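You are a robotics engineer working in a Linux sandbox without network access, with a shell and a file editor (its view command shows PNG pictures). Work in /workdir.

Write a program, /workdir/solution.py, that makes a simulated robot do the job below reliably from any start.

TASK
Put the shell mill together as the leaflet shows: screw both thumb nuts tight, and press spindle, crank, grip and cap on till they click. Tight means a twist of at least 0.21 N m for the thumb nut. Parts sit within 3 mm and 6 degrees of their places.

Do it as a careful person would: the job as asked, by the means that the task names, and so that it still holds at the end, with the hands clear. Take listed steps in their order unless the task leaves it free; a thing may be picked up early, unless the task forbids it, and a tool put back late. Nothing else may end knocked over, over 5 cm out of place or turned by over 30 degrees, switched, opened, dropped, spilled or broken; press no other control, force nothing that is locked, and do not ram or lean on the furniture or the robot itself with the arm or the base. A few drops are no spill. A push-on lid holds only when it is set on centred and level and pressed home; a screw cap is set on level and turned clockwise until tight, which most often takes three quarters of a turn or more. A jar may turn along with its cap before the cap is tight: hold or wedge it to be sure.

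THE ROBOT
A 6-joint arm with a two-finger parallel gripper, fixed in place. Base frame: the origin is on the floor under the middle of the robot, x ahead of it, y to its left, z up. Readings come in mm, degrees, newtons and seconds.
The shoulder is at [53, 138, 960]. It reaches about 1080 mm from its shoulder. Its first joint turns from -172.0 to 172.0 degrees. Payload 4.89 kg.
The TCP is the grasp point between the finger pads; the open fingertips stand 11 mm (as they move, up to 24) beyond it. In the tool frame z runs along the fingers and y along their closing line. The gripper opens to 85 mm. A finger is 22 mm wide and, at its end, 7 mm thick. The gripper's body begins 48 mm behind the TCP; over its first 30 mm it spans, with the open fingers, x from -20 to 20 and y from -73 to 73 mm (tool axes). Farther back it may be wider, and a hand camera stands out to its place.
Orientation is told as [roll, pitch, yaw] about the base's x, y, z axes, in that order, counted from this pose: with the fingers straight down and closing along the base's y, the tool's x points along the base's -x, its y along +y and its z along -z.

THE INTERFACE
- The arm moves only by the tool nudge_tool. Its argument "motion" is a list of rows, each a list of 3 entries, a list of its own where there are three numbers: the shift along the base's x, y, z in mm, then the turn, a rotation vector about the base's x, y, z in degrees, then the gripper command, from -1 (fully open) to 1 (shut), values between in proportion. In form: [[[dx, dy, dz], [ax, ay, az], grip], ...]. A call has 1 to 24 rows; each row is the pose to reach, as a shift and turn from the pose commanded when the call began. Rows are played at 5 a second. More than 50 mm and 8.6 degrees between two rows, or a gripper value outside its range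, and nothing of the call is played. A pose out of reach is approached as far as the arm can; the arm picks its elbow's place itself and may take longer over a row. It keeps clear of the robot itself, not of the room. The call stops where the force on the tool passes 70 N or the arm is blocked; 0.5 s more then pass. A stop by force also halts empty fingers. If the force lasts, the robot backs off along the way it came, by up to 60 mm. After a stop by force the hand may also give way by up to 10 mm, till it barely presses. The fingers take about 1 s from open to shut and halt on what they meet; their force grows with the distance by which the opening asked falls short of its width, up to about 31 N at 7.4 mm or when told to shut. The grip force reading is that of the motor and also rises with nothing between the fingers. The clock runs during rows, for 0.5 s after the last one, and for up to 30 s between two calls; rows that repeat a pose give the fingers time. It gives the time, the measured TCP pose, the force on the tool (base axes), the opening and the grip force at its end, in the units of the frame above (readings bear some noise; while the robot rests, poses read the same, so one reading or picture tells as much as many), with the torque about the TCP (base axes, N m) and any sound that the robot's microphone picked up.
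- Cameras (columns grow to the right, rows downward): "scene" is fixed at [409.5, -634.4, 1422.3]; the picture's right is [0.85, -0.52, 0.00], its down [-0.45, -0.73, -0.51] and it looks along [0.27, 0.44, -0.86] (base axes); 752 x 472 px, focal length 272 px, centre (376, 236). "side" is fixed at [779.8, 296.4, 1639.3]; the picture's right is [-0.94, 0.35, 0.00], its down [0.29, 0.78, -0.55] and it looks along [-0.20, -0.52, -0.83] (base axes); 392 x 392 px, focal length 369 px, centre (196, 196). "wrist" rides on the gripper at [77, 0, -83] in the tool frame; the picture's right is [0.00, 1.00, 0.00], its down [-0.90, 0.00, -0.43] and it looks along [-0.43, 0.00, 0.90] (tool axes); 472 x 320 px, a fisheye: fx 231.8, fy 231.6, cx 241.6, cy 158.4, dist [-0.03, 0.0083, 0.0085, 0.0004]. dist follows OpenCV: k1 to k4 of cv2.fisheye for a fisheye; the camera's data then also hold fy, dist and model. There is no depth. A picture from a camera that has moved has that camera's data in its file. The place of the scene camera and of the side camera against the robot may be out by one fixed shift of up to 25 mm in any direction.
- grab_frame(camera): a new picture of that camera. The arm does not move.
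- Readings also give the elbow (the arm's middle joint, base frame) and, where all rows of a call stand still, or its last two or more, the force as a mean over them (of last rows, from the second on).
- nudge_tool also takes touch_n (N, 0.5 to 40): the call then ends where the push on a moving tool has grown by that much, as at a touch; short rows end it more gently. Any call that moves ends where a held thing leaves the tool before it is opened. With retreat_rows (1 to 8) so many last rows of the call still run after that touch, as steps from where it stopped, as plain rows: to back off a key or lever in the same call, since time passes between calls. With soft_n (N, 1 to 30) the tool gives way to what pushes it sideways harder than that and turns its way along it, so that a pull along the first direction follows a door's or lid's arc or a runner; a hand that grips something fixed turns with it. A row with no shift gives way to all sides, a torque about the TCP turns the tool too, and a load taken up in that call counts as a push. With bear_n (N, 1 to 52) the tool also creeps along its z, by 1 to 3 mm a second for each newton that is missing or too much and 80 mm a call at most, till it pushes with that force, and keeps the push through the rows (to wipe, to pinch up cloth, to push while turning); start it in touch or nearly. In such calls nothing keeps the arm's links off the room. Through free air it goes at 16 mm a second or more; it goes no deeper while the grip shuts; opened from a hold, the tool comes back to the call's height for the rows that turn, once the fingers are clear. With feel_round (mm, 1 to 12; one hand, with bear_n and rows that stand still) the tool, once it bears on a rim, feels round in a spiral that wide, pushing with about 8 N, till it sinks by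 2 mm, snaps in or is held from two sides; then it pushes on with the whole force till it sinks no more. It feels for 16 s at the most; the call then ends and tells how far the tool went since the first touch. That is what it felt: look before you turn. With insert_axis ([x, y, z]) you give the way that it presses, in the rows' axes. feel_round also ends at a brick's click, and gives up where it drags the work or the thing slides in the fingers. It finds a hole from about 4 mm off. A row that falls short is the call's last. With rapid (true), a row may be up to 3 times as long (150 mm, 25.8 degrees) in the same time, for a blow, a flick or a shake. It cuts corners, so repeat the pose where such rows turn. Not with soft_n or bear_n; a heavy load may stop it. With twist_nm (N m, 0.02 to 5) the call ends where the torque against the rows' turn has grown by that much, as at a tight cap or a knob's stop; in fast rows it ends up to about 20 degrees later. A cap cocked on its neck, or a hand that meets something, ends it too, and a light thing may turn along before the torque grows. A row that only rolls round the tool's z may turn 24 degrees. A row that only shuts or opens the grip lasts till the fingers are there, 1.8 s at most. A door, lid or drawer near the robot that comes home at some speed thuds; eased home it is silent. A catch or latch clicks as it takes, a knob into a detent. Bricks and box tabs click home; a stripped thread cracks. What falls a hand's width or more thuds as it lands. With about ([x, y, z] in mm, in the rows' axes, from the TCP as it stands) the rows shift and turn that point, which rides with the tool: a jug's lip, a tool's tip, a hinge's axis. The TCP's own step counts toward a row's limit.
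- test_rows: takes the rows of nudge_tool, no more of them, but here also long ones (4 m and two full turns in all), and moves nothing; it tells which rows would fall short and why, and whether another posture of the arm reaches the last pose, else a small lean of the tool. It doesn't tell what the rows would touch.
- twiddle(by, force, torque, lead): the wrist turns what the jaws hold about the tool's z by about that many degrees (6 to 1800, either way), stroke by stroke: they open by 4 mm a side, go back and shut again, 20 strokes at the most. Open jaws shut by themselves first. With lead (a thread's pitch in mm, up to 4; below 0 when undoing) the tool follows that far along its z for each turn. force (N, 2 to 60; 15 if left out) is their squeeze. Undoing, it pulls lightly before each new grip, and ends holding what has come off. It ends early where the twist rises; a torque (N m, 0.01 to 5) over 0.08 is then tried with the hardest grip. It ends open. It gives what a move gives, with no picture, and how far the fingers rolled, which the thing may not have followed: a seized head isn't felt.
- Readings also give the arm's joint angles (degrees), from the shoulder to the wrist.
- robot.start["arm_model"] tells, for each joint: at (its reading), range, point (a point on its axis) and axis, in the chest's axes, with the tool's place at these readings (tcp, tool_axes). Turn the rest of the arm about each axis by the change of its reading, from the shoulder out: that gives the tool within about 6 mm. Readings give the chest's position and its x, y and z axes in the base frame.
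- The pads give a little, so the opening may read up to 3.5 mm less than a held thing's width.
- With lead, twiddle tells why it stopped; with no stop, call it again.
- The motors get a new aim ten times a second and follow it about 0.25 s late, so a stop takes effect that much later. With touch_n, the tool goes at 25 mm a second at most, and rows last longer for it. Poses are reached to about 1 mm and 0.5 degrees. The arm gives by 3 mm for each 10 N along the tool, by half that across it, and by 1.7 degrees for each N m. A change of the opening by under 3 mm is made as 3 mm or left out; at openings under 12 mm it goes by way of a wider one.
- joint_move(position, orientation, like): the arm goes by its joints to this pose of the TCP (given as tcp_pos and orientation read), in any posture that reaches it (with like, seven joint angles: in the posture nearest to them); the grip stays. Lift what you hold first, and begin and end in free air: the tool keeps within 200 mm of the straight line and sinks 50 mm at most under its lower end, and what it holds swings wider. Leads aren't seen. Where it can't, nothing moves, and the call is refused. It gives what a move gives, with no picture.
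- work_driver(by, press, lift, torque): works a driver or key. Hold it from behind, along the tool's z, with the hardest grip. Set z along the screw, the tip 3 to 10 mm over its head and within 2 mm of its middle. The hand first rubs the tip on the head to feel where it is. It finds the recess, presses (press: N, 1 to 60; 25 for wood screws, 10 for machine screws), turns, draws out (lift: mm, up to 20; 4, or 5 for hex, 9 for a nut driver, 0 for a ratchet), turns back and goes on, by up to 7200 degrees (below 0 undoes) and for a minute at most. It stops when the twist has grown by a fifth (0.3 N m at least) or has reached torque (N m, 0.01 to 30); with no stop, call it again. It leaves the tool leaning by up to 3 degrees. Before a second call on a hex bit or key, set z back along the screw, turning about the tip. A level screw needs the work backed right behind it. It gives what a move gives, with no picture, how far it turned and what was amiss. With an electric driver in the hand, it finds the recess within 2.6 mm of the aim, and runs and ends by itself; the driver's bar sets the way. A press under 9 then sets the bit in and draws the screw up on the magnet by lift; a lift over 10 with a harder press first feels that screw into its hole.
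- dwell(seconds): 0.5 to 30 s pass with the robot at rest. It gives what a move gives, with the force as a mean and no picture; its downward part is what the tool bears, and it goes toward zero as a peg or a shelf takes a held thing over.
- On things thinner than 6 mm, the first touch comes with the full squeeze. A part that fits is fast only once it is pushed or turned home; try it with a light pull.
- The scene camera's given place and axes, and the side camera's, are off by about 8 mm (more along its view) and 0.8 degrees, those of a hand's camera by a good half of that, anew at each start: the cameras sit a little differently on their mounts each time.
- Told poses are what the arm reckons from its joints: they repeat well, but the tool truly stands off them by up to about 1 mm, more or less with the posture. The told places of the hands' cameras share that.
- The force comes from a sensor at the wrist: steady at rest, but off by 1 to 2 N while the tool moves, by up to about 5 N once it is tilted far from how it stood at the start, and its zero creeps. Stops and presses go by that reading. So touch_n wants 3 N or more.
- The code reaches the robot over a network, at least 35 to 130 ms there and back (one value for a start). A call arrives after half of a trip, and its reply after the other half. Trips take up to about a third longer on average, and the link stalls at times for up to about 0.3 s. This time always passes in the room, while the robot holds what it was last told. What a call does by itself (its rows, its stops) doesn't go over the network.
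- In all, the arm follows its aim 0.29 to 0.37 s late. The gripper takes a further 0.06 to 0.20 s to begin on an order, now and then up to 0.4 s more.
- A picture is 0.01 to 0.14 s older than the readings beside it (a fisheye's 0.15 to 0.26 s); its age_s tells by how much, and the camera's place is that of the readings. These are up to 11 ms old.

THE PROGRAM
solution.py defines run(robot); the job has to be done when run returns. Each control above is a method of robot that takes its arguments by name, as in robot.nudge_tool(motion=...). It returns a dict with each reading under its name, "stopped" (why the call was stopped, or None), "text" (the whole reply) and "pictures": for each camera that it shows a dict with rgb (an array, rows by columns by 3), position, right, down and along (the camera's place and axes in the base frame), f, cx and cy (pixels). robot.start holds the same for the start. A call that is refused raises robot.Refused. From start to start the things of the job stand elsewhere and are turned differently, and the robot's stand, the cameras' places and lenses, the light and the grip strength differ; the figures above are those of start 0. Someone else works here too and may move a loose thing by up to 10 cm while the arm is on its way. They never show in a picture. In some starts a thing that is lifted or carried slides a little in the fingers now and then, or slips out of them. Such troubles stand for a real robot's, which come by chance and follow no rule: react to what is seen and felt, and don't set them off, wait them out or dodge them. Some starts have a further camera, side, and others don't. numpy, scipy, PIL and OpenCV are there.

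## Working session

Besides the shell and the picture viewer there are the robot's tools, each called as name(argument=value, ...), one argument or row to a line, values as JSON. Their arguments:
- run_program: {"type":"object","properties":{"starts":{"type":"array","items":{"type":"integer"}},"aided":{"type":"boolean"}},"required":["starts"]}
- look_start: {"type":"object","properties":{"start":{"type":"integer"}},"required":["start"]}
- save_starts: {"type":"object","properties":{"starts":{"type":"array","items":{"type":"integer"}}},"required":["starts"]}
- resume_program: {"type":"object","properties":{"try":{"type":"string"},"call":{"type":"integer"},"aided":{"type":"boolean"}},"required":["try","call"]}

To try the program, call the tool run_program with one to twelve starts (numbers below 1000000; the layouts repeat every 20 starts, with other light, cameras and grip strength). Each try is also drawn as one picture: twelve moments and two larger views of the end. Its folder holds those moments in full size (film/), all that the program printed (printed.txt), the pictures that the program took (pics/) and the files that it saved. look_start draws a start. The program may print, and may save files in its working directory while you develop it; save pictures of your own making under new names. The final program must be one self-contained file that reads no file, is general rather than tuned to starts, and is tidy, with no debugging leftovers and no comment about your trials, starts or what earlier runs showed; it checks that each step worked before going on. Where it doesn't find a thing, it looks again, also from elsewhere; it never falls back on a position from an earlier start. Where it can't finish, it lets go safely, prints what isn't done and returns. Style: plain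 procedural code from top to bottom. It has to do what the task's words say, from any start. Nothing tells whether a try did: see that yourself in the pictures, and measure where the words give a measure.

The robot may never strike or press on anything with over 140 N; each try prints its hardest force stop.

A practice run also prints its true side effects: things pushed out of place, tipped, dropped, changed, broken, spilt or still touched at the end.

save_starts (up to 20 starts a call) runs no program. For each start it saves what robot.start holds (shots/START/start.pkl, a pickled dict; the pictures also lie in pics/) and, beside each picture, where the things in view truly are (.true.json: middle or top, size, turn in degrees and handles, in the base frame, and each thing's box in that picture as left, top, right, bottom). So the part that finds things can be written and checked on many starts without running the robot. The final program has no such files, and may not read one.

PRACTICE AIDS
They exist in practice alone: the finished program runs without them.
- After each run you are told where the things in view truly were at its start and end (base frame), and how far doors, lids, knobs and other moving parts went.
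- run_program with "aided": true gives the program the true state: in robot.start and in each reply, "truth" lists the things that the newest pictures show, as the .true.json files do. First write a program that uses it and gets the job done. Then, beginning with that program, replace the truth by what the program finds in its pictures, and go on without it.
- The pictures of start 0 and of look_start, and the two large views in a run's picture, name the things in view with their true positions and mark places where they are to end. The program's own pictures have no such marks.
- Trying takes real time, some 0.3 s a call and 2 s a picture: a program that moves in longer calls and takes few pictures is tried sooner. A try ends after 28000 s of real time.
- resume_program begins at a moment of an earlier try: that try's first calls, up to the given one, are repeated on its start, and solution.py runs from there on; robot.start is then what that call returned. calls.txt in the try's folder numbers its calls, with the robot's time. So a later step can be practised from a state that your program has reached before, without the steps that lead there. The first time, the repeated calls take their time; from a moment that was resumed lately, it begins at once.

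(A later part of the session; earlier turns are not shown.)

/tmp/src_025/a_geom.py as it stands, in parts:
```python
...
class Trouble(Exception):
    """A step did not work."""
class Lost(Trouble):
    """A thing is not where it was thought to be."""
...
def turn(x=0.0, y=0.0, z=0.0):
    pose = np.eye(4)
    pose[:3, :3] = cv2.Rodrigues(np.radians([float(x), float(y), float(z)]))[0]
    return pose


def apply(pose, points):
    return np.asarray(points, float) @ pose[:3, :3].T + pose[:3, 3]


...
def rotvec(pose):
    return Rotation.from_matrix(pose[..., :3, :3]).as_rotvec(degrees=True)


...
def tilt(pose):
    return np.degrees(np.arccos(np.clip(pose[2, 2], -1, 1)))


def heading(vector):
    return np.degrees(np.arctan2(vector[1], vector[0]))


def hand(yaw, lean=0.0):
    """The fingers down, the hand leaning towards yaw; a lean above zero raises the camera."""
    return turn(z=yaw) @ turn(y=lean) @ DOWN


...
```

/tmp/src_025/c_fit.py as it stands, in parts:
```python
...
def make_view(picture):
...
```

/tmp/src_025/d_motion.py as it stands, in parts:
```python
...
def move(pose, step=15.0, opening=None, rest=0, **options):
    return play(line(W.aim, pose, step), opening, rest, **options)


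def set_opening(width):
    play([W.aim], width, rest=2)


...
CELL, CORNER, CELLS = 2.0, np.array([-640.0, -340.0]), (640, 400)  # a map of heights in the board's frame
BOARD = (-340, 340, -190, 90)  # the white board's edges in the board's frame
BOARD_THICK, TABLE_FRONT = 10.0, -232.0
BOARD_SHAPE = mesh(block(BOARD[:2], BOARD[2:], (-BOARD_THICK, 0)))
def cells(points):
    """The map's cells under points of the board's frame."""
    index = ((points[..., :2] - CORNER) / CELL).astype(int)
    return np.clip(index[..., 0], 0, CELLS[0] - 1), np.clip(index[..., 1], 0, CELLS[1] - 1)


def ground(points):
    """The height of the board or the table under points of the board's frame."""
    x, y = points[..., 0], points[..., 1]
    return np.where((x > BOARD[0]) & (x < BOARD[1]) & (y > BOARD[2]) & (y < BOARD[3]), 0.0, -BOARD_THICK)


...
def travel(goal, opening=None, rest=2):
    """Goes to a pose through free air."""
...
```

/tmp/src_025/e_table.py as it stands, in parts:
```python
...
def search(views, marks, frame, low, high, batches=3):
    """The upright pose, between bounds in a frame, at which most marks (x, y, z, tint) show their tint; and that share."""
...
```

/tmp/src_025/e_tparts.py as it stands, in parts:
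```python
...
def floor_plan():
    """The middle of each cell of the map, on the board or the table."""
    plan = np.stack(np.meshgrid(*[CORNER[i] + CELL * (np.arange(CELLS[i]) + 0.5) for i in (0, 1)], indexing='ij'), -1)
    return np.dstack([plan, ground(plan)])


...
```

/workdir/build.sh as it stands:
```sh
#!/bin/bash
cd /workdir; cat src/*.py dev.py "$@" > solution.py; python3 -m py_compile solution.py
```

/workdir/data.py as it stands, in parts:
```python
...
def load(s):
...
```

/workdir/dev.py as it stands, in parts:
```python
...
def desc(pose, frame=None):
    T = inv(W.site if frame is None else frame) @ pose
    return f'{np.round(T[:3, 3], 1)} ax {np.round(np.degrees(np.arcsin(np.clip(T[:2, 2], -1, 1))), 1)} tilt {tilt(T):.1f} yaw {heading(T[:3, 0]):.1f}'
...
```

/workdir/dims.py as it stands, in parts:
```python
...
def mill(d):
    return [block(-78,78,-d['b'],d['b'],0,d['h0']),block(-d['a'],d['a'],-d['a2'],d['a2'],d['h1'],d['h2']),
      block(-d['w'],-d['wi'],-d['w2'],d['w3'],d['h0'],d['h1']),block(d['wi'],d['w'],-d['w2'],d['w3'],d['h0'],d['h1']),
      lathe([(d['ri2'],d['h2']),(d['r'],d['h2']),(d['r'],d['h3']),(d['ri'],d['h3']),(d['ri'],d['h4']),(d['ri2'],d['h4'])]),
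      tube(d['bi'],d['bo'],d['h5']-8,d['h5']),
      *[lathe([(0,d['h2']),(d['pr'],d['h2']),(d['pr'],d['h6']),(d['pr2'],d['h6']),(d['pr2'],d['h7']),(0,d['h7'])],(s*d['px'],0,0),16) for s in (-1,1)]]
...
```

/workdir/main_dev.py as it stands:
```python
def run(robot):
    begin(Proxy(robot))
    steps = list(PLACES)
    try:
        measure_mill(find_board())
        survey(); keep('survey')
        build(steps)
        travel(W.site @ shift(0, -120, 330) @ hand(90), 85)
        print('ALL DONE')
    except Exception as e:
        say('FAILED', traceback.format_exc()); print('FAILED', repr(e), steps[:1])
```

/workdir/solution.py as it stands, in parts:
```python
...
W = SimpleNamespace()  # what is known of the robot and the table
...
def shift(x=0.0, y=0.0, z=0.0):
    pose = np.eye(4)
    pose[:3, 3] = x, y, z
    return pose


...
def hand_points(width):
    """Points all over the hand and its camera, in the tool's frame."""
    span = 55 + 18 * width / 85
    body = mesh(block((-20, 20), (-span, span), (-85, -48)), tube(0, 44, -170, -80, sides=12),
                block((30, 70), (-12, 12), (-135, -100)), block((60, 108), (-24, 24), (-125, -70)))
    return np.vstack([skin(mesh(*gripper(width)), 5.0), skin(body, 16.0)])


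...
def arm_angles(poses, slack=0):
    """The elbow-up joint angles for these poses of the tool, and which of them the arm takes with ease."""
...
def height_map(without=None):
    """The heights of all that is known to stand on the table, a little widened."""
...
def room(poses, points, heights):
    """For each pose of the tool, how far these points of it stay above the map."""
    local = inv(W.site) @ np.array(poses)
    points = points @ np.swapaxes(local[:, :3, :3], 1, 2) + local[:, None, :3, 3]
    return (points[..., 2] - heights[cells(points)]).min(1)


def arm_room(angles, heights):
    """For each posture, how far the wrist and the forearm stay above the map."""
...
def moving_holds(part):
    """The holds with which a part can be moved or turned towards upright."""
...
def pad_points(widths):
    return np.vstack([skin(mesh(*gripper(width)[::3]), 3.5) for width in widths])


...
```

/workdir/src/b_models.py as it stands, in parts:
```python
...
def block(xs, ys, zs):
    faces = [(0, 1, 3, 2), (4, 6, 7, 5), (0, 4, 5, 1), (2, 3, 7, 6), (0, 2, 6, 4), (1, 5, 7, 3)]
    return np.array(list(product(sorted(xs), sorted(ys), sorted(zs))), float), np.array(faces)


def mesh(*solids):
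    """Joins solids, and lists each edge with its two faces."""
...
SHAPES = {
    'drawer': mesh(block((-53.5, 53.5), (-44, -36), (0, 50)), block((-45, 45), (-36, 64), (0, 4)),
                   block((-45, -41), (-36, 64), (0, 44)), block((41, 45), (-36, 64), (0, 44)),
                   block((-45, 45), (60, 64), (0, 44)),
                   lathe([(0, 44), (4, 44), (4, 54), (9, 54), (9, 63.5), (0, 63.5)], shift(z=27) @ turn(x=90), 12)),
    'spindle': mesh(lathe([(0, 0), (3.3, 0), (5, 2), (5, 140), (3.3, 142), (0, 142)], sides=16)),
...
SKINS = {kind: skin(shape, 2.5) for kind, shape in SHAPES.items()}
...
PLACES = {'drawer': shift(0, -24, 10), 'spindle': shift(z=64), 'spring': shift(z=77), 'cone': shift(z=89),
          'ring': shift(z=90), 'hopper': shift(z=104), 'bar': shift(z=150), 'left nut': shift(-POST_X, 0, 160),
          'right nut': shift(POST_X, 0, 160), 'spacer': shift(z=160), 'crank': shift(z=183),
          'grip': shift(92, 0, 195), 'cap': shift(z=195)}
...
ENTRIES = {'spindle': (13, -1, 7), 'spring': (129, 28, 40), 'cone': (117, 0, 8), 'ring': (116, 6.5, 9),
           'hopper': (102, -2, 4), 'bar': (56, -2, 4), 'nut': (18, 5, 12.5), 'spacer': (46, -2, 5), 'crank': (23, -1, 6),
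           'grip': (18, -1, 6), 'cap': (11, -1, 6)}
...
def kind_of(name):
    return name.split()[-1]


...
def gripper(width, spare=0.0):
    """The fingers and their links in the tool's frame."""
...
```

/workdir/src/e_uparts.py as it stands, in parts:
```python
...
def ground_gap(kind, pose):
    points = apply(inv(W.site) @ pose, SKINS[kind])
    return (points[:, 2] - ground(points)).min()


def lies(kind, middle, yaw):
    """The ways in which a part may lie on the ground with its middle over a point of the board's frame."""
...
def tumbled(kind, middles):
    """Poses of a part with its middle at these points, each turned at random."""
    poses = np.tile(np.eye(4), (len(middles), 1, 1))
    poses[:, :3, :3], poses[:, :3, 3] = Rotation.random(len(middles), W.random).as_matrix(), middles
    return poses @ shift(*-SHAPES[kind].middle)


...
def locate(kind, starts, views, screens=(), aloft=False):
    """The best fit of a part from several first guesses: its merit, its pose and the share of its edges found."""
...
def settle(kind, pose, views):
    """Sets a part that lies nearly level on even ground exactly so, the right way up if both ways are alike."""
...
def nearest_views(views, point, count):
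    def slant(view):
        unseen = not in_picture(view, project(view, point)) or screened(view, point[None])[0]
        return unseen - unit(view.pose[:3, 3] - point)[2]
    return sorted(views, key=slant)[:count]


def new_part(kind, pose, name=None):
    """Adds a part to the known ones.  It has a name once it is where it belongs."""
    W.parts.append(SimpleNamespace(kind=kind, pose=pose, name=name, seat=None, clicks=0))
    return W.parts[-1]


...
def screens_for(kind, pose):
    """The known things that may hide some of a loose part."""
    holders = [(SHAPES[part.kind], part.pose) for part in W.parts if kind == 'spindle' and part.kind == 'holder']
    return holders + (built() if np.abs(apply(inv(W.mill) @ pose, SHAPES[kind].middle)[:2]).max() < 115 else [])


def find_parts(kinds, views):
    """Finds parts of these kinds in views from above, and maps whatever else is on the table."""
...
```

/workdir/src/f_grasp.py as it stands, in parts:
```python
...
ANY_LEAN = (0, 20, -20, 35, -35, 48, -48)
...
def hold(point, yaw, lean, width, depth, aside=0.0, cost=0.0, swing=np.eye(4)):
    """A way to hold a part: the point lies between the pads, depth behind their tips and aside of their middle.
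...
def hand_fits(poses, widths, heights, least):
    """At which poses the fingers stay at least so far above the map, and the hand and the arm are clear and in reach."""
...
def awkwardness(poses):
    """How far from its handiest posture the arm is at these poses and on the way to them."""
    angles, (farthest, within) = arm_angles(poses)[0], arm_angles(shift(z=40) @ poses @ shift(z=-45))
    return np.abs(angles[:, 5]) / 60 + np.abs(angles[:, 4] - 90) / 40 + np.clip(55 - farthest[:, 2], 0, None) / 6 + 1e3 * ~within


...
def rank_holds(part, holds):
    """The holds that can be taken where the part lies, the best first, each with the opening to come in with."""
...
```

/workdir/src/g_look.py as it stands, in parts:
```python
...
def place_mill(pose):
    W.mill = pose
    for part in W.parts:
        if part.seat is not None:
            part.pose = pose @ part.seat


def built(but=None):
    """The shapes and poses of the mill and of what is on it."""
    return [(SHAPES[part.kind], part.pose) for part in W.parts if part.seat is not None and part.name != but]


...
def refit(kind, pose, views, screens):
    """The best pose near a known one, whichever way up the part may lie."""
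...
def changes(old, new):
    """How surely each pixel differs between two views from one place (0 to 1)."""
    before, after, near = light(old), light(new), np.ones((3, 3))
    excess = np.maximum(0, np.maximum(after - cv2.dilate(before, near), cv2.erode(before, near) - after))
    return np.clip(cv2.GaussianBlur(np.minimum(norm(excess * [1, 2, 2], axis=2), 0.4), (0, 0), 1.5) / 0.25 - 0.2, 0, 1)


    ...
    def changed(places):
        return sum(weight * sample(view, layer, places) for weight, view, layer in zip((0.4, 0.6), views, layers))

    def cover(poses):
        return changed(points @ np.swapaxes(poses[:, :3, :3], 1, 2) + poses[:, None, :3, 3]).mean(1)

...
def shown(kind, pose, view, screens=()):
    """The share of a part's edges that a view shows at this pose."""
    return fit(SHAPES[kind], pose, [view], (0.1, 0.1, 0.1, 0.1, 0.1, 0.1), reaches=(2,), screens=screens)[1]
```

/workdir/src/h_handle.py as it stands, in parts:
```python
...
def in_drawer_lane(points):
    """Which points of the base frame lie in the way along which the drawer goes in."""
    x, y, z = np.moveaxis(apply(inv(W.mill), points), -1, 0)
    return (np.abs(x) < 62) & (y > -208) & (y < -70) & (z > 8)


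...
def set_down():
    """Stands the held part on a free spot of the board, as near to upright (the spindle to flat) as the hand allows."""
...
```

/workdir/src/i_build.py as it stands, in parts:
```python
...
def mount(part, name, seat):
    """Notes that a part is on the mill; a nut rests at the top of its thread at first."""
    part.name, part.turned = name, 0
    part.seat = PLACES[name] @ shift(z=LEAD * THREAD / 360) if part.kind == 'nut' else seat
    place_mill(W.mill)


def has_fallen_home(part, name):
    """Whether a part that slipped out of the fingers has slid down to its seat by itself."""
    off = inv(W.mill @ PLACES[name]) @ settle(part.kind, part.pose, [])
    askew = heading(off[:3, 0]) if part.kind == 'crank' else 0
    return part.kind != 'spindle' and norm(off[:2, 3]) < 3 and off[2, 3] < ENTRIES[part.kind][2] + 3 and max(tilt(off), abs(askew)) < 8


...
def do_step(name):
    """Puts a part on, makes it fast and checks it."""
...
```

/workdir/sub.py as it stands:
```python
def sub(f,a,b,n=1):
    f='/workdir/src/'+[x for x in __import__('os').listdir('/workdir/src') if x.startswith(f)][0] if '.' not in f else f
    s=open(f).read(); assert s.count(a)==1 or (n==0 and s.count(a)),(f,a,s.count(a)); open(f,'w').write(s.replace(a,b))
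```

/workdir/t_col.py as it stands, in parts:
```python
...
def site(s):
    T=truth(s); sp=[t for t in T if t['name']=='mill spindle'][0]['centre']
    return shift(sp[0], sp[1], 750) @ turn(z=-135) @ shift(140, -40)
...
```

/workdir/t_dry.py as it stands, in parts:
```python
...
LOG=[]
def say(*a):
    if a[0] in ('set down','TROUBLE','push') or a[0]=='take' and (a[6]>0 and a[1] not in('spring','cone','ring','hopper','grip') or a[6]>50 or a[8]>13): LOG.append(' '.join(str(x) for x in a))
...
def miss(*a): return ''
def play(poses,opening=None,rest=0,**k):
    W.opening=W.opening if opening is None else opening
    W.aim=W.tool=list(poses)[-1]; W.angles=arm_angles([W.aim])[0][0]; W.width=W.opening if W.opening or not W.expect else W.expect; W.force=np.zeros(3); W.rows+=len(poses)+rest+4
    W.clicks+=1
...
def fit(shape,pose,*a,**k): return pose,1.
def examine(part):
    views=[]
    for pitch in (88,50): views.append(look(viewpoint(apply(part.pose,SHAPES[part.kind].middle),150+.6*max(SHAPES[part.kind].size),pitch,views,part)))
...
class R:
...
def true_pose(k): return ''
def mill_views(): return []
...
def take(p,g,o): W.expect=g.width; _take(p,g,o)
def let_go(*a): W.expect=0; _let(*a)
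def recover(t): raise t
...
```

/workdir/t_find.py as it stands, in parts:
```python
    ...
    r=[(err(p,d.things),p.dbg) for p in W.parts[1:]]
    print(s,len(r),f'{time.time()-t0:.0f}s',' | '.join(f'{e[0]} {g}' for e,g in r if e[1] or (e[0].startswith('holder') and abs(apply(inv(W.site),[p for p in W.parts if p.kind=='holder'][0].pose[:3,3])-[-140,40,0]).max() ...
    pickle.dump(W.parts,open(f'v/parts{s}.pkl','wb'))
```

```bash
cd /workdir && cat > t_takes.py <<'E'
import glob,re,sys,collections
rows=[]
for f in sorted(glob.glob('runs/02[2-9]*/log.txt')+glob.glob('runs/03*/log.txt')):
    L=[l for l in open(f) if l.startswith('   #')]
    for i,l in enumerate(L):
        if '# take' in l:
            nxt=''.join(L[i+1:i+4]); bad=re.search(r"TROUBLE Trouble\('the \w+ (could not|has moved|did not)",nxt)
            w=l.split(); rows.append((w[2],float(w[-1]),bad and bad.group(1),f[5:16],l.strip()[7:]))
print(len(rows))
for r in rows:
    if r[2] or r[1]>12: print(r[3],r[4],r[2] or '')
E
python3 t_takes.py | cut -c1-110; grep -h '# examine' runs/02[3-9]*/log.txt | python3 -c "
import sys,re,numpy as np,collections
good=collections.defaultdict(list);bad=collections.defaultdict(list)
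for l in sys.stdin:
    m=re.search(r'examine (\w+) .*yaw \S+ \[([^\]]*)\] gap (\S+) TRUTH-off \[([^\]]*)\]',l)
    if not m: continue
    s=np.array(m[2].split(),float); off=np.linalg.norm(np.array(m[4].split(),float))
    (good if off<4 else bad)[m[1]].append((round(s[-3:].mean(),2),round(s[-2:].min(),2)))
for k in good: print(k,len(good[k]),'worst good',sorted(good[k])[:4],'best bad',sorted(bad[k])[::-1][:5])
" | sed 's/np.float64//g; s/[()]//g'
```

```text
418
022_start2/ ring [ 0.  0. 11.] 60 36 hand tilt 36 64 16.2 did not
022_start2/ ring [ 0.  0. 11.] 90 36 hand tilt 36 64 16.2 
022_start7/ bar [-48.   0.   5.] 0 0 hand tilt 21 38 8.5 could not
025_start43 spacer [ 0.   0.  11.5] 0 48 hand tilt 43 36 16.4 
025_start48 spacer [ 0.   0.  11.5] 15 0 hand tilt 0 36 6.2 could not
025_start49 spacer [ 0.   0.  11.5] 15 48 hand tilt 42 36 17.9 
025_start50 ring [ 0.  0. 11.] 105 36 hand tilt 36 64 16.2 
025_start50 spacer [ 0.   0.  11.5] 0 35 hand tilt 50 36 13.8 
025_start51 cone [ 0.  0. 24.] 75 0 hand tilt 0 33 0.2 did not
025_start51 spindle [  0.   0. 120.] 210 80 hand tilt 12 26 18.2 
025_start51 spindle [  0.   0. 120.] 75 35 hand tilt 57 26 18.8 
025_start51 spindle [  0.   0. 120.] 45 45 hand tilt 45 26 15.6 did not
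025_start51 spindle [  0.   0. 120.] 345 45 hand tilt 45 26 15.6 
025_start51 spacer [ 0.   0.  11.5] 60 0 hand tilt 0 36 2.1 did not
025_start54 ring [ 0.  0. 11.] 330 38 hand tilt 38 64 9.5 did not
025_start56 crank [46.   0.   4.5] 0 90 hand tilt 1 25 0.0 has moved
026_start61 nut [0.  0.  9.4] 60 20 hand tilt 20 43.4 22.4 could not
026_start61 nut [0.  0.  9.4] 30 0 hand tilt 0 43.4 0.2 could not
026_start62 spindle [  0.   0. 120.] 60 45 hand tilt 18 26 9.4 did not
026_start62 spindle [  0.   0. 120.] 165 80 hand tilt 12 26 20.9 did not
026_start62 spindle [  0.   0. 120.] 195 80 hand tilt 11 26 18.2 
026_start62 spindle [  0.   0. 120.] 15 45 hand tilt 44 26 14.8 
026_start62 spindle [  0.   0. 120.] 30 45 hand tilt 44 26 14.8 
026_start62 spindle [  0.   0. 120.] 195 80 hand tilt 11 26 20.9 
026_start62 spindle [  0.   0. 120.] 180 95 hand tilt 5 26 22.1 
026_start62 spindle [  0.   0. 120.] 0 45 hand tilt 45 26 15.6 
026_start62 cone [ 0.  0. 24.] 90 33 hand tilt 33 33 2.6 did not
026_start62 cone [ 0.  0. 24.] 180 33 hand tilt 33 33 2.6 did not
026_start62 ring [ 0.  0. 11.] 90 36 hand tilt 36 64 16.2 
026_start63 spindle [  0.   0. 120.] 0 80 hand tilt 11 26 23.0 
026_start63 spindle [  0.   0. 120.] 300 95 hand tilt 5 26 29.0 did not
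026_start63 spindle [  0.   0. 120.] 0 45 hand tilt 45 26 14.8 
026_start65 spring [0. 0. 6.] 120 33 hand tilt 35 32 6.2 could not
026_start65 spring [0. 0. 6.] 90 33 hand tilt 37 32 6.2 could not
026_start65 spring [0. 0. 6.] 90 33 hand tilt 36 32 6.2 could not
026_start65 spring [0. 0. 6.] 75 33 hand tilt 36 32 6.2 could not
026_start65 spring [0. 0. 6.] 75 33 hand tilt 36 32 6.2 could not
026_start67 bar [-48.   0.   5.] 0 0 hand tilt 20 38 8.5 could not
026_start67 spacer [ 0.   0.  11.5] 0 35 hand tilt 54 36 13.8 
026_start67 crank [28.  0.  9.] 0 0 hand tilt 0 30 0.5 did not
026_start67 grip [ 0.  0. 29.] 240 135 hand tilt 46 45.6 38.1 
026_start67 cap [0. 0. 7.] 210 20 hand tilt 18 35.6 23.8 
026_start68 cap [0. 0. 7.] 195 65 hand tilt 30 35.6 25.7 
026_start69 spacer [ 0.   0.  11.5] 30 48 hand tilt 45 36 17.9 
026_start70 spring [0. 0. 6.] 165 20 hand tilt 20 32 14.6 
026_start70 ring [ 0.  0. 11.] 105 36 hand tilt 36 64 16.2 
026_start70 ring [ 0.  0. 11.] 105 36 hand tilt 36 64 16.2 
026_start70 spacer [ 0.   0.  11.5] 0 48 hand tilt 45 36 16.4 
026_start70 spacer [ 0.   0.  11.5] 180 80 hand tilt 16 36 15.8 
026_start70 cap [0. 0. 7.] 90 20 hand tilt 20 35.6 12.3 
026_start70 cap [0. 0. 7.] 195 135 hand tilt 45 35.6 22.5 
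cone 40 worst good [0.61, 0.57, 0.61, 0.58, 0.66, 0.61, 0.7, 0.64] best bad [0.46, 0.4, 0.44, 0.41, 0.4, 0.38, 0.4, 0.33, 0.4, 0.27]
drawer 24 worst good [0.64, 0.62, 0.66, 0.65, 0.67, 0.64, 0.67, 0.65] best bad [0.26, 0.16, 0.24, 0.2, 0.2, 0.02, 0.16, 0.15]
spindle 36 worst good [0.58, 0.49, 0.74, 0.69, 0.76, 0.75, 0.79, 0.65] best bad [0.74, 0.65, 0.71, 0.61, 0.68, 0.62, 0.66, 0.66, 0.62, 0.61]
spring 45 worst good [0.64, 0.63, 0.64, 0.64, 0.68, 0.63, 0.68, 0.64] best bad [0.62, 0.51, 0.62, 0.5, 0.62, 0.5, 0.61, 0.51, 0.61, 0.4]
ring 44 worst good [0.51, 0.4, 0.56, 0.5, 0.61, 0.54, 0.63, 0.52] best bad [0.11, 0.11]
hopper 28 worst good [0.68, 0.63, 0.7, 0.67, 0.71, 0.66, 0.73, 0.72] best bad [0.41, 0.15, 0.4, 0.35, 0.37, 0.35, 0.36, 0.32, 0.34, 0.33]
bar 22 worst good [0.74, 0.71, 0.74, 0.73, 0.75, 0.73, 0.75, 0.74] best bad [0.48, 0.25, 0.37, 0.12]
nut 39 worst good [0.66, 0.57, 0.71, 0.68, 0.72, 0.67, 0.72, 0.68] best bad []
spacer 23 worst good [0.65, 0.61, 0.7, 0.69, 0.71, 0.6, 0.71, 0.68] best bad [0.48, 0.19, 0.45, 0.45, 0.45, 0.42, 0.45, 0.39, 0.45, 0.36]
crank 32 worst good [0.64, 0.6, 0.65, 0.59, 0.7, 0.67, 0.7, 0.67] best bad [0.22, 0.2]
grip 25 worst good [0.64, 0.53, 0.75, 0.73, 0.76, 0.7, 0.76, 0.74] best bad [0.24, 0.19]
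cap 25 worst good [0.68, 0.52, 0.68, 0.64, 0.7, 0.49, 0.7, 0.53] best bad [0.77, 0.74]
```

```bash
cd /workdir && ls runs/026_start64/*.pkl | tr '\n' ' ' && cat > t_room.py <<'E'
import sys,pickle,glob,time
exec(open('solution.py').read().split('# ---------------------------------------------------------------- DEV')[0])
np.set_printoptions(precision=2,suppress=True,linewidth=200)
d=pickle.load(open(sys.argv[1],'rb')); vars(W).update(d['W']); part=[p for p in W.parts if p.kind==d['part'].kind and not p.name][0]
print(inv(W.site)@part.pose)
holds=moving_holds(part); heights=height_map(without=part)
poses=part.pose@np.array([g.swing@g.pose for g in holds]); w=holds[0].width
down=poses[:,2,2]<-.5
for op in (w+16,w+8,w+4):
    r1=room(poses,pad_points((w,op)),heights); r0=room(poses@shift(z=-12),pad_points((w,op)),heights)
    wh=hand_points(op); ok=down&(r1>0.9)&(r0>2)
    print(op,down.sum(),(down&(r1>0.9)).sum(),ok.sum(), 'best pad room',r1[down].max())
    if ok.any():
        r2=room(poses[ok],wh[wh[:,2]<2],heights); print(' hand',r2.max(),(r2>4).sum())
        a,e=arm_angles(poses[ok]); print(' reach',e.sum(),(e&(r2>4)).sum(),(e&(r2>4)&(arm_room(a,heights)>8)).sum())
E
python3 t_room.py $(ls runs/026_start64/k*_ex_spring.pkl | tail -1)
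```

```text
runs/026_start64/k152_fallen_spring.pkl runs/026_start64/k157_ex_spring.pkl runs/026_start64/k159_ex_spring.pkl runs/026_start64/k164_ex_spring.pkl runs/026_start64/k166_ex_spring.pkl runs/026_start64/k171_ex_spring.pkl runs/026_start64/k173_ex_spring.pkl runs/026_start64/k178_ex_spring.pkl runs/026_start64/k180_ex_spring.pkl runs/026_start64/k185_ex_spring.pkl runs/026_start64/k187_ex_spring.pkl runs/026_start64/state_drawer.pkl runs/026_start64/state_spindle.pkl [[ -0.91   0.36  -0.22 -32.31]
 [ -0.38  -0.92   0.06  21.83]
 [ -0.18   0.14   0.97  73.54]
 [  0.     0.     0.     1.  ]]
32 6704 0 0 best pad room 0.6413228129664503
24 6704 8 8 best pad room 2.040847722275373
 hand -77.0907551623189 0
 reach 8 0 0
20 6704 8 8 best pad room 2.040847722275373
 hand -77.0671831685428 0
 reach 8 0 0
```

```bash
cd /workdir && cat > t_slips.py <<'E'
import glob,re,sys
for f in sorted(glob.glob('runs/02[2-9]*/log.txt')+glob.glob('runs/03*/log.txt')):
    t0=p0=None; kind=None; n=0; out=[]
    for l in open(f):
        if '# take' in l: kind=l.split()[2]; t0=None; n+=1
        m=re.search(r' t ([\d.]+) p \[([^\]]*)\].* w ([\d.]+) ([\d.]+)',l)
        if not m: continue
        p=[round(float(x)) for x in m[2].split()]
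        if kind and t0 is None and float(m[4])>10: t0=float(m[1]); p0=p
        if 'left the tool' in l: out.append(f'{kind} +{float(m[1])-t0:.1f}s dz {p[2]-p0[2]} at {p}')
    if out: print(f[5:16],n,'takes:','; '.join(out))
E
python3 t_slips.py
```

```text
022_start2/ 10 takes: ring +2.1s dz 39 at [-176, -96, 73]
022_start7/ 10 takes: bar +0.0s dz 0 at [362, 26, 23]
025_start51 23 takes: cone +1.9s dz 33 at [-64, -163, 75]; spindle +61.4s dz 46 at [-162, -33, 178]; spindle +2.5s dz 39 at [-256, -26, 67]; ring +4.7s dz 165 at [-120, 32, 200]; nut +6.1s dz 152 at [129, -1, 179]; spacer +2.2s dz 40 at [179, -175, 68]
025_start54 7 takes: ring +2.2s dz 40 at [-373, 3, 63]; hopper +5.3s dz 221 at [10, -40, 284]
026_start62 18 takes: spindle +1.3s dz 19 at [-232, -36, 49]; cone +1.6s dz 30 at [-187, -159, 75]; cone +1.9s dz 34 at [-64, -122, 79]
026_start63 15 takes: spindle +1.6s dz 22 at [-273, -42, 50]
026_start67 25 takes: ring +4.2s dz 148 at [-79, -72, 182]; crank +2.3s dz 40 at [228, -17, 66]
026_start68 22 takes: grip +4.9s dz 226 at [126, 13, 272]
```

```bash
cd /workdir && cp -r src /tmp/src_026 && cat > /tmp/p1.py <<'E'
from sub import sub
sub('d_', '''def ground(points):
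    """The height of the board or the table under points of the board's frame."""
    x, y = points[..., 0], points[..., 1]
    return np.where((x > BOARD[0]) & (x < BOARD[1]) & (y > BOARD[2]) & (y < BOARD[3]), 0.0, -BOARD_THICK)
''', '''def ground(points, margin=0.0):
    """The height of the board or the table under points of the board's frame; a margin of the board is left out."""
    x, y = points[..., 0], points[..., 1]
    inside = np.min([x - BOARD[0], BOARD[1] - x, y - BOARD[2], BOARD[3] - y], 0)
    return np.where(inside > margin, 0.0, -BOARD_THICK)
''')
sub('d_', '''def set_opening(width):
    play([W.aim], width, rest=2)
''', '''def set_opening(width, **options):
    play([W.aim], width, rest=2, **options)
''')
sub('d_', '''    if not easy.any():
        raise Trouble('there is no place to look from')
''', '''    costs += W.random.uniform(0, 12 if W.troubles else 0, len(costs))  # after a failure, look from elsewhere
    if not easy.any():
        raise Lost('there is no place to look from')
''')
sub('e_up', '''    return (points[:, 2] - ground(points)).min()
''', '''    return (points[:, 2] - ground(points, 1.5)).min()
''')
sub('e_up', '''    return [shift(z=-ground_gap(kind, pose)) @ pose for pose in poses]
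''', '''    level = W.site[2, 3] + ground(middle)  # a guess that overlaps the board's edge may yet lie beside it
    return [shift(z=-drop) @ pose for pose in poses
            for drop in np.unique(np.round([ground_gap(kind, pose), apply(pose, SKINS[kind])[:, 2].min() - level], 1))]
''')
sub('e_up', '''SKINS[kind][SKINS[kind][:, 2] < 1]))
''', '''SKINS[kind][SKINS[kind][:, 2] < 1]), 1.5)
''')
sub('e_up', '''name=name, seat=None, clicks=0))
    return W.parts[-1]
''', '''name=name, seat=None, clicks=W.clicks, bad_holds=[]))
    return W.parts[-1]


def misled(kind, pose):
    """How often a closer look has not found such a part there."""
    return sum(other == kind and norm(point - apply(pose, SHAPES[kind].middle)) < 20 for other, point in W.misses)
''')
sub('e_up', '''        misled = sum(other == kind and norm(point - apply(pose, SHAPES[kind].middle)) < 20 for other, point in W.misses)
        value *= np.sqrt(score) * 0.5 ** misled
''', '''        value *= np.sqrt(score) * 0.5 ** misled(kind, pose)
''')
sub('e_up', '''    holders = [(SHAPES[part.kind], part.pose) for part in W.parts if kind == 'spindle' and part.kind == 'holder']
    return holders + (built() if np.abs(apply(inv(W.mill) @ pose, SHAPES[kind].middle)[:2]).max() < 115 else [])
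''', '''    middle = apply(pose, SHAPES[kind].middle)
    screens = [(SHAPES[part.kind], part.pose) for part in W.parts if kind == 'spindle' and part.kind == 'holder']
    screens += [(BOARD_SHAPE, W.site)] if ground(apply(inv(W.site), middle)) < 0 else []
    return screens + (built() if np.abs(apply(inv(W.mill), middle)[:2]).max() < 115 else [])
''')
sub('f_', '''    return SimpleNamespace(pose=pose, width=width, cost=cost, point=np.array(point, float), yaw=yaw, swing=swing)
''', '''    return SimpleNamespace(pose=pose, width=width, cost=cost, point=np.array(point, float), yaw=yaw, swing=swing, firm=firm)
''')
sub('f_', "cost=0.0, swing=np.eye(4)):", "cost=0.0, swing=np.eye(4), firm=True):")
sub('f_', '''            holds += [hold(one.point, yaw, lean, width, depth, aside, cost, end) for yaw in range(0, 360, 15) for end in ends]
''', '''            holds += [hold(one.point, yaw, lean, width, depth, aside, cost, end, touching > 4)
                      for yaw in range(0, 360, 15) for end in ends]
''')
sub('f_', '''            costs = [holds[i].cost + extra for i in good] + tight + awkwardness(poses[good])
''', '''            costs = [holds[i].cost + extra for i in good] + tight + awkwardness(poses[good])
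            costs += sum(6 * (norm(rotvec(poses[good] @ inv(bad)), axis=1) < 25) for bad in part.bad_holds)
''')
sub('g_', '''    W.parts = [part for part in W.parts if part.name]
    done = [part.name for part in W.parts]
    find_parts([kind_of(name) for name in ['holder', *PLACES] if name not in done], views)
''', '''    W.parts = [part for part in W.parts if part.name or (W.searches < 4 and still_there(part, views))]
    missing = Counter(kind_of(name) for name in ['holder', *PLACES]) - Counter(part.kind for part in W.parts)
    find_parts(missing.elements(), views)
''')
sub('g_', '''def survey():
    """Passes over the whole table and finds all the parts that are not on the mill yet."""
''', '''def still_there(part, views):
    """Whether the views plainly show a loose part where it is thought to be."""
    near, screens = nearest_views(views, part.pose[:3, 3], 2), screens_for(part.kind, part.pose)
    share = fit(SHAPES[part.kind], part.pose, near, (1, 1, 1, 2, 2, 2), reaches=(2, 1.5, 1.5), screens=screens)[1]
    say('kept', part.kind, round(share, 2), miss(part.kind, part.pose))
    return share > 0.58 and not misled(part.kind, part.pose)


def survey():
    """Passes over the whole table and finds all the parts that are not on the mill yet."""
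''')
sub('a_', "from itertools import product\n", "from collections import Counter\nfrom itertools import product\n")
sub('a_', "from scipy.spatial.transform", "from scipy.spatial.distance import cdist\nfrom scipy.spatial.transform")
sub('g_', '''    standing = kind == 'spindle' and tilt(part.pose) < 20
    for pitch''', '''    standing = kind == 'spindle' and tilt(part.pose) < 20
    W.misses.append((kind, apply(part.pose, shape.middle)))  # till it has been seen
    for pitch''')
sub('g_', '''np.mean(shares[-3:]) > 0.6 - 0.05 * len(views):
            part.pose = pose
            return
''', '''np.mean(shares[-3:]) > 0.75 - 0.065 * len(views):
            part.pose = pose
            W.misses.pop()
            return
''')
sub('g_', '''    W.misses.append((kind, apply(part.pose, shape.middle)))
    raise Lost''', '''    raise Lost''')
sub('g_', '''    points = W.random.choice(SKINS[kind], 60)
''', '''    points, heights = W.random.choice(SKINS[kind], 60), cv2.dilate(height_map(without=part), np.ones((5, 5), np.uint8))
''')
sub('g_', '''        return changed(points @ np.swapaxes(poses[:, :3, :3], 1, 2) + poses[:, None, :3, 3]).mean(1)
''', '''        afloat = np.clip(room(poses, points, heights) / 15, 0, 1)
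        return changed(points @ np.swapaxes(poses[:, :3, :3], 1, 2) + poses[:, None, :3, 3]).mean(1) * (1 - afloat)
''')
sub('g_', "    if share < 0.4 or cover(pose[None])[0] < 0.3:", "    if share < 0.45 or cover(pose[None])[0] < 0.3:")
sub('h_', '''    if not blocked:
        set_opening(0)
    if blocked or not max(grasp.width - 7, 1.5) < W.width < grasp.width + 5:
        let_go(opening)
''', '''    if not blocked:
        set_opening(0, soft_n=8)
    if blocked or not max(grasp.width - 7, 1.5) < W.width < grasp.width + 5:
        part.bad_holds.append(goal)
        let_go(opening)
''')
sub('h_', '''    changes = [max(norm(apply(now - before, middle)) / 2.2, norm(rotvec(now @ inv(before))) / 4) for before in (W.in_hand, first)]
    say('slid', round(min(changes) * 2.2, 1), 0''', '''    slid = [max(norm(apply(now - before, middle)) / 2.2, norm(rotvec(now @ inv(before))) / 4) for before in (W.in_hand, first)]
    say('slid', round(min(slid) * 2.2, 1), 0''')
sub('h_', "(share > 0.8 and changes[0] > 0.8)", "(share > 0.8 and slid[0] > 0.8)")
sub('h_', '''min(changes) > 1:
        W.in_hand = now if changes[0] < changes[1] else''', '''min(slid) > 1:
        W.in_hand = now if slid[0] < slid[1] else''')
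sub('h_', '''def move_aside(part):
    """Takes a part from where it lies and stands it on a free spot."""
    holds = rank_holds(part, moving_holds(part))
    if not holds:
        raise''', '''def move_neighbour(part):
    """Stands a loose part that lies close to this one on a free spot; tells whether there was one to move."""
    def gap(other):
        return cdist(*[apply(one.pose, SKINS[one.kind][::5]) for one in (part, other)]).min()

    for other in sorted((other for other in W.parts if other is not part and not other.name and gap(other) < 25), key=gap):
        examine(other)
        holds = rank_holds(other, moving_holds(other))
        if holds and holds[0][0].firm:
            take(other, *holds[0])
            set_down()
            return True
    return False


def drag(part):
    """Sets the shut fingers lightly on a part and draws it to where there is more room; tells whether there was a way."""
    heights, points = height_map(without=part), apply(inv(W.site) @ part.pose, SKINS[part.kind])
    low, top = points[:, 2].min(), np.r_[points.mean(0)[:2], points[:, 2].max()]
    space = CELL * cv2.distanceTransform((heights < low + 7).astype(np.uint8), cv2.DIST_L2, 5)
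    borne = (cv2.erode(heights, np.ones((11, 11))) > low - 14) & (floor_plan()[..., 1] > TABLE_FRONT + 20)
    tools = np.array([hold(top, yaw, lean, 0, 0, -11 * np.sign(lean)).pose for lean in ANY_LEAN for yaw in range(0, 360, 20)])
    ways = [apply(turn(z=yaw), (length, 0, 0)) for yaw in range(0, 360, 15) for length in (18, 28)]
    for way in sorted(ways, key=lambda way: -space[cells(top + way)]):
        steps = np.outer(np.linspace(0, 1, 5), way)
        if not borne[cells(top + way)] or space[cells(top + steps)].min() < space[cells(top)] - 1:
            continue
        fits = np.all([hand_fits(W.site @ shift(*step) @ tools, [0], heights, 0.5) for step in steps[::2]], 0)
        if fits.any():
            goal, motion = W.site @ tools[fits.argmax()], shift(*W.site[:3, :3] @ way)
            say('drag', part.kind, way, 'hand tilt', round(180 - tilt(goal)), true_pose(part.kind))
            travel(goal @ shift(z=-40), 0)
            move(goal @ shift(z=-5), 4, touch_n=4) or move(shift(z=-5) @ goal, 1, touch_n=3)
            move(motion @ W.aim, 3, rest=1, touch_n=10)
            let_go(0, 40)
            part.pose = motion @ part.pose
            return True
    return False


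def move_aside(part):
    """Takes a part from where it lies and stands it on a free spot, or else makes room for the fingers round it."""
    holds = rank_holds(part, moving_holds(part))
    if not (holds and holds[0][0].firm) and (move_neighbour(part) or drag(part)):
        return
    if not holds:
        raise''')
sub('h_', '''def fetch(name):
    """Finds the part for a step and takes it in a hold with which it can go on; gives its seat in the mill's frame."""
''', '''def has_fallen_home(part, name):
    """Whether a part that slipped out of the fingers has slid down to its seat by itself."""
    if part.kind in ('drawer', 'spindle'):
        return False
    off = inv(W.mill @ PLACES[name]) @ settle(part.kind, part.pose, [])
    askew = heading(off[:3, 0]) if part.kind == 'crank' else 0
    return norm(off[:2, 3]) < 3 and off[2, 3] < ENTRIES[part.kind][2] + 3 and max(tilt(off), abs(askew)) < 8


def fetch(name):
    """Finds the part for a step and takes it in a hold with which it can go on; gives it and its seat on the mill."""
''')
sub('h_', "key=lambda one: tilt(one.pose))", "key=lambda one: (one is not W.fallen, tilt(one.pose)))")
sub('h_', '''    for _ in range(4):
        examine(part)
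''', '''    for _ in range(6):
        examine(part)
        if has_fallen_home(part, name):
            return part, PLACES[name]
''')
sub('h_', "                return seat\n", "                return part, seat\n")
sub('i_', '''def has_fallen_home(part, name):
    """Whether a part that slipped out of the fingers has slid down to its seat by itself."""
    off = inv(W.mill @ PLACES[name]) @ settle(part.kind, part.pose, [])
    askew = heading(off[:3, 0]) if part.kind == 'crank' else 0
    return part.kind != 'spindle' and norm(off[:2, 3]) < 3 and off[2, 3] < ENTRIES[part.kind][2] + 3 and max(tilt(off), abs(askew)) < 8


def put_on(name):
    """Fetches a part and sets it on the mill."""
    if name == 'drawer':
        for part in list(W.parts):
            if not part.name and part.kind != name and in_drawer_lane(apply(part.pose, SKINS[part.kind])).any():
                examine(part)
                move_aside(part)
    seat = fetch(name)
    part = W.held
    part.clicks = W.clicks
''', '''def clear_lane():
    """Moves the loose parts out of the drawer's way."""
    for part in list(W.parts) * 3:
        if not part.name and part.kind != 'drawer' and in_drawer_lane(apply(part.pose, SKINS[part.kind])).any():
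            examine(part)
            move_aside(part)


def put_on(name):
    """Fetches a part and sets it on the mill."""
    if name == 'drawer':
        clear_lane()
    part, seat = fetch(name)
    if not W.held:
        mount(part, name, seat)
        return part
    part.clicks = W.clicks
''')
sub('i_', '''def recover(name, trouble):''', '''def recover(trouble):''')
sub('i_', '''            survey()
        elif W.fallen.kind == kind_of(name) and has_fallen_home(W.fallen, name):
            mount(W.fallen, name, PLACES[name])
''', '''            survey()
''')
sub('i_', '''    troubles, W.fallen, W.before = [], None, mill_views()
    while steps:
        try:
            if troubles:
                recover(steps[0], troubles[-1])
            do_step(steps[0])
            troubles, W.fallen, W.before = [], None, mill_views()
''', '''    W.before = mill_views()
    while steps:
        try:
            if W.troubles:
                recover(W.troubles[-1])
            do_step(steps[0])
            W.troubles, W.fallen, W.searches, W.before = [], None, 0, mill_views()
''')
sub('i_', '''            troubles.append(trouble)
            if len(troubles) > 9:''', '''            W.troubles.append(trouble)
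            if len(W.troubles) > 11:''')
sub('i_', '''    W.parts, W.misses, W.held, W.searches, W.random = [], [], None, 0, np.random.default_rng(0)
''', '''    W.parts, W.misses, W.troubles, W.held, W.fallen, W.searches = [], [], [], None, None, 0
    W.random = np.random.default_rng(0)
''')
E
PYTHONPATH=. python3 /tmp/p1.py && ./build.sh main_dev.py && cat t_dry.py | head -70; cat both.sh
```

```text
# planning only: no physics, no pictures
import pickle,sys,glob,time,os
exec(''.join(open(f).read() for f in sorted(glob.glob('/workdir/src/*.py'))))
exec(open('/workdir/dev.py').read())
LOG=[]
def say(*a):
    if a[0] in ('set down','TROUBLE','push') or a[0]=='take' and (a[6]>0 and a[1] not in('spring','cone','ring','hopper','grip') or a[6]>50 or a[8]>13): LOG.append(' '.join(str(x) for x in a))
def keep(t): return ''
def miss(*a): return ''
def play(poses,opening=None,rest=0,**k):
    W.opening=W.opening if opening is None else opening
    W.aim=W.tool=list(poses)[-1]; W.angles=arm_angles([W.aim])[0][0]; W.width=W.opening if W.opening or not W.expect else W.expect; W.force=np.zeros(3); W.rows+=len(poses)+rest+4
    W.clicks+=1
def snap(): return SimpleNamespace(tool=W.tool,pose=W.tool@CAMERA)
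def fit(shape,pose,*a,**k): return pose,1.
def examine(part):
    views=[]
    for pitch in (88,50): views.append(look(viewpoint(apply(part.pose,SHAPES[part.kind].middle),150+.6*max(SHAPES[part.kind].size),pitch,views,part)))
def seen_in_hand(v): return W.in_hand,1.
def follow_mill(v): return 1.
def draw_all(*a): return ''
def tighten(*a): pass
class R:
    def twiddle(s,**k): return {'fingers rolled':900,'stopped':None}
def note(r): return r
def true_pose(k): return ''
def mill_views(): return []
def survey(): raise Trouble('survey')
_take,_let=take,let_go
def take(p,g,o): W.expect=g.width; _take(p,g,o)
def let_go(*a): W.expect=0; _let(*a)
def recover(t): raise t
if __name__=='__main__':
  for s in map(int,sys.argv[2:]):
    vars(W).update(pickle.load(open(f'v/world{s}.pkl','rb'))); W.robot=R(); W.fallen=None; W.opening=85; W.expect=0; W.clicks=0; W.rows=0; LOG.clear(); t0=time.time()
    play([W.site@shift(300,-50,227)@hand(0)])
    for name in PLACES:
        try: do_step(name)
        except Trouble as t:
            part=min([p for p in W.parts if p.kind==kind_of(name) and not p.name] or W.parts,key=lambda p:tilt(p.pose))
            LOG.append(f'!!! {name}: {t} {desc(part.pose)}'); W.held=None; W.expect=0; part.name,part.seat=name,PLACES[name]; place_mill(W.mill); play([W.site@shift(0,-50,327)@hand(0)])
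    print(s,f'{time.time()-t0:.0f}s rows {W.rows}'); print('\n'.join('     '+l for l in LOG if sys.argv[1]=='v' or '!!!' in l),flush=True)
#!/bin/bash
# both.sh script arg : runs layouts 0-9 and 10-19 in parallel
export OMP_NUM_THREADS=1 OPENBLAS_NUM_THREADS=1
python3 "$@" $(seq 0 9) > /tmp/a.txt 2>&1 & python3 "$@" $(seq 10 19) > /tmp/b.txt 2>&1; wait; cat /tmp/a.txt /tmp/b.txt | sed 's/  */ /g'
```

```bash
cd /workdir && sed -i "s/W.robot=R(); W.fallen=None;/W.robot=R(); W.fallen=None; W.troubles=[]; W.random=np.random.default_rng(0); [setattr(p,'bad_holds',[]) for p in W.parts];/; s/('set down','TROUBLE','push')/('set down','TROUBLE','drag')/" t_dry.py && cat > t_edge.py <<'E'
import pickle,sys,glob,json,time
exec(''.join(open(f).read() for f in sorted(glob.glob('/workdir/src/*.py'))))
exec(open('/workdir/dev.py').read())
def load_view(f,width=85):
    d=json.load(open(f+'.json')); d['rgb']=cv2.imread(f+'.png')[:,:,::-1]; v=make_view(d)
    v.hand=[*gripper(width,1.0),block((-22,22),(-75,75),(-70,-44))]; v.screens=[(mesh(*v.hand),v.tool)]; return v
if __name__=='__main__':
  run='runs/026_start65/'
  vars(W).update(pickle.load(open(run+'state_spindle.pkl','rb'))); W.troubles=[]
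  part=[p for p in W.parts if p.kind=='spring'][0]; print(desc(part.pose))
  P=sorted(f[:-4] for f in glob.glob(run+'pics/*_wrist.png'))
  for i in range(-18,0,3):
    vs=[load_view(f,32 if i>-18 else 85) for f in P[i:][:2]]; sc=screens_for('spring',part.pose)
    pose=refit('spring',part.pose,vs,sc); print(desc(pose),[round(shown('spring',pose,v,sc),2) for v in vs])
    if i==-18: part.pose=shift(z=11)@pose
E
python3 t_edge.py; cat > t_drag.py <<'E'
import sys; a=sys.argv; sys.argv=['x','v']; __name__='m'
exec(open('t_dry.py').read())
d=pickle.load(open(a[1],'rb')); vars(W).update(d['W']); W.troubles=[]; W.expect=0; W.rows=0; W.robot=R()
for p in W.parts: p.bad_holds=[]
part=[p for p in W.parts if p.kind==d['part'].kind and not p.name][0]; t0=time.time()
try: print(fetch(part.kind)[1])
except Trouble as t: print(t)
print('\n'.join(LOG),time.time()-t0)
E
python3 t_drag.py runs/026_start64/k187_ex_spring.pkl
```

```text
[-128.2 -200.2   -9.6] ax [ 5.6 11.4] tilt 12.7 yaw -1.6
[-128.4 -197.2  -10. ] ax [-0. -0.] tilt 0.0 yaw 14.3 [np.float64(0.76), np.float64(0.73)]
[-128.  -197.     1.4] ax [-2.   3.5] tilt 4.0 yaw -21.8 [np.float64(0.71), np.float64(0.49)]
[-128.  -197.1    1.8] ax [1.3 2.5] tilt 2.9 yaw 112.7 [np.float64(0.75), np.float64(0.48)]
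[-128.2 -197.1    1.4] ax [-2.   2.3] tilt 3.1 yaw -161.1 [np.float64(0.72), np.float64(0.51)]
[-127.9 -196.8    0.5] ax [-2.2  2.5] tilt 3.3 yaw 89.2 [np.float64(0.72), np.float64(0.51)]
[-127.7 -196.9    0.8] ax [-1.2  3.6] tilt 3.8 yaw 100.9 [np.float64(0.66), np.float64(0.51)]
the fingers have no room at the spring
 7.010033130645752
```

```bash
cd /workdir && ./both.sh t_dry.py v | cut -c1-150 | grep -E '^[0-9]|!!!|drag'
```

```text
0 29s rows 3169
1 43s rows 3398
2 27s rows 3140
3 30s rows 3312
4 30s rows 3311
5 31s rows 3122
6 24s rows 3130
7 24s rows 3221
8 32s rows 3352
9 19s rows 2875
10 29s rows 3144
11 24s rows 2959
12 19s rows 2847
13 24s rows 3171
14 16s rows 3069
15 19s rows 2991
16 27s rows 3170
17 29s rows 3311
18 30s rows 3344
19 20s rows 3038
```

```bash
cd /workdir && python3 - <<'E'
from sub import sub
sub('g_', '''    aloft = ground_gap(kind, pose) > 6
    for _ in range(2):''', '''    gap = ground_gap(kind, pose)
    for _ in range(2):''')
sub('g_', '''        others = tumbled(kind, [apply(pose, SHAPES[kind].middle)] * 150) if aloft else lies(kind, middle, yaw)
        pose = locate(kind, [pose, *others], views, screens, aloft)[1]
''', '''        starts = [pose, *(lies(kind, middle, yaw) if gap < 25 else [])]
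        starts += list(tumbled(kind, [apply(pose, SHAPES[kind].middle)] * 150)) if gap > 6 else []
        pose = locate(kind, starts, views, screens, aloft=gap > 6)[1]
''')
E
python3 t_edge.py; cat > t_deck.py <<'E'
import sys; a=sys.argv; sys.argv=['x','v']; __name__='m'
exec(open('t_dry.py').read())
rng=np.random.default_rng(int(a[1]))
for kind in a[2:]:
  res=[]
  for trial in range(14):
    vars(W).update(pickle.load(open(f'v/world{rng.integers(20)}.pkl','rb'))); W.troubles=[]; W.expect=0; W.rows=0; W.robot=R(); W.opening=85; W.clicks=0; W.fallen=None
    play([W.site@shift(0,-50,327)@hand(0)]); W.parts=[p for p in W.parts if p.name]
    for name in PLACES:
        if kind_of(name)==kind: break
        p=new_part(kind_of(name),None,name); p.seat=PLACES[name]
    place_mill(W.mill); H=height_map()
    while True:
        way=turn(z=rng.uniform(0,360))@turn(y=rng.choice([0,90,180] if kind in('nut','cap') else [0,90] if kind in ('spring','spacer') else [0,113]))@shift(*-SHAPES[kind].middle)
        pose=shift(rng.uniform(-62,62),rng.uniform(-56,60),74-apply(way,SKINS[kind])[:,2].min())@way
        q=apply(pose,SKINS[kind])
        if norm(q[:,:2],axis=1).min()>33 and norm(np.abs(q[:,:2])-[52,0],axis=1).min()>4: break
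    part=new_part(kind,W.mill@pose); holds=rank_holds(part,moving_holds(part))
    r='G' if holds and holds[0][0].firm else 'g' if holds else '-'
    if r!='G':
        try:
            for _ in range(2):
                if not drag(part): break
                holds=rank_holds(part,moving_holds(part)); r+='d'+('G' if holds and holds[0][0].firm else 'g' if holds else '-')
                if r[-1]=='G': break
        except Trouble as t: r+='!'
        r+=str(np.round(apply(pose,SHAPES[kind].middle)[:2]).astype(int))
    res.append(r)
  print(kind,' '.join(res),flush=True)
E
export OMP_NUM_THREADS=1; python3 t_deck.py 1 spring cone cap > /tmp/a.txt 2>&1 & python3 t_deck.py 2 nut spacer > /tmp/b.txt 2>&1; wait; cat /tmp/a.txt /tmp/b.txt
```

```text
[-128.2 -200.2   -9.6] ax [ 5.6 11.4] tilt 12.7 yaw -1.6
[-128.4 -197.2  -10. ] ax [-0. -0.] tilt 0.0 yaw 14.3 [np.float64(0.76), np.float64(0.73)]
[-128.  -197.3  -10. ] ax [-0. -0.] tilt 0.0 yaw -1.8 [np.float64(0.83), np.float64(0.75)]
[-128.1 -197.4  -10. ] ax [-0. -0.] tilt 0.0 yaw -21.8 [np.float64(0.8), np.float64(0.74)]
[-128.1 -197.4  -10. ] ax [-0. -0.] tilt 0.0 yaw 162.4 [np.float64(0.81), np.float64(0.76)]
[-128.1 -197.3  -10.1] ax [-0. -0.] tilt 0.0 yaw 23.1 [np.float64(0.79), np.float64(0.7)]
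[-127.6 -197.1  -10. ] ax [-0. -0.] tilt 0.0 yaw 4.0 [np.float64(0.77), np.float64(0.58)]
spring G -[41 -9] G G -dG[-54  18] -dG[-30  41] -dG[ 31 -39] -dG[ 36 -34] G -dG[27 41] -[17 37] -dG[-2 48] G -[48 21]
cone -dg[ 40 -37] -dG[ 62 -28] -dG[-48 -32] G -dG[52 24] G G G G G G G G G
cap -[ 48 -19] G -[-20 -41] -[ 15 -42] -[-51  17] -[38 35] -[ 24 -37] -[58 19] G G -[55 19] -dG[-56 -31] g[-62 -14] G
nut G G -[ 1 47] G -[22 43] -[-35 -44] -[-5 48] G -dG[ 58 -30] -[-57 -22] -[-60 -22] G -[-23 -50] -[  3 -55]
spacer G G -[ 14 -46] -[59 14] G G G -dG[30 57] G -[-1 50] -[-48 -33] G -[ 51 -25] -[-53  30]
```

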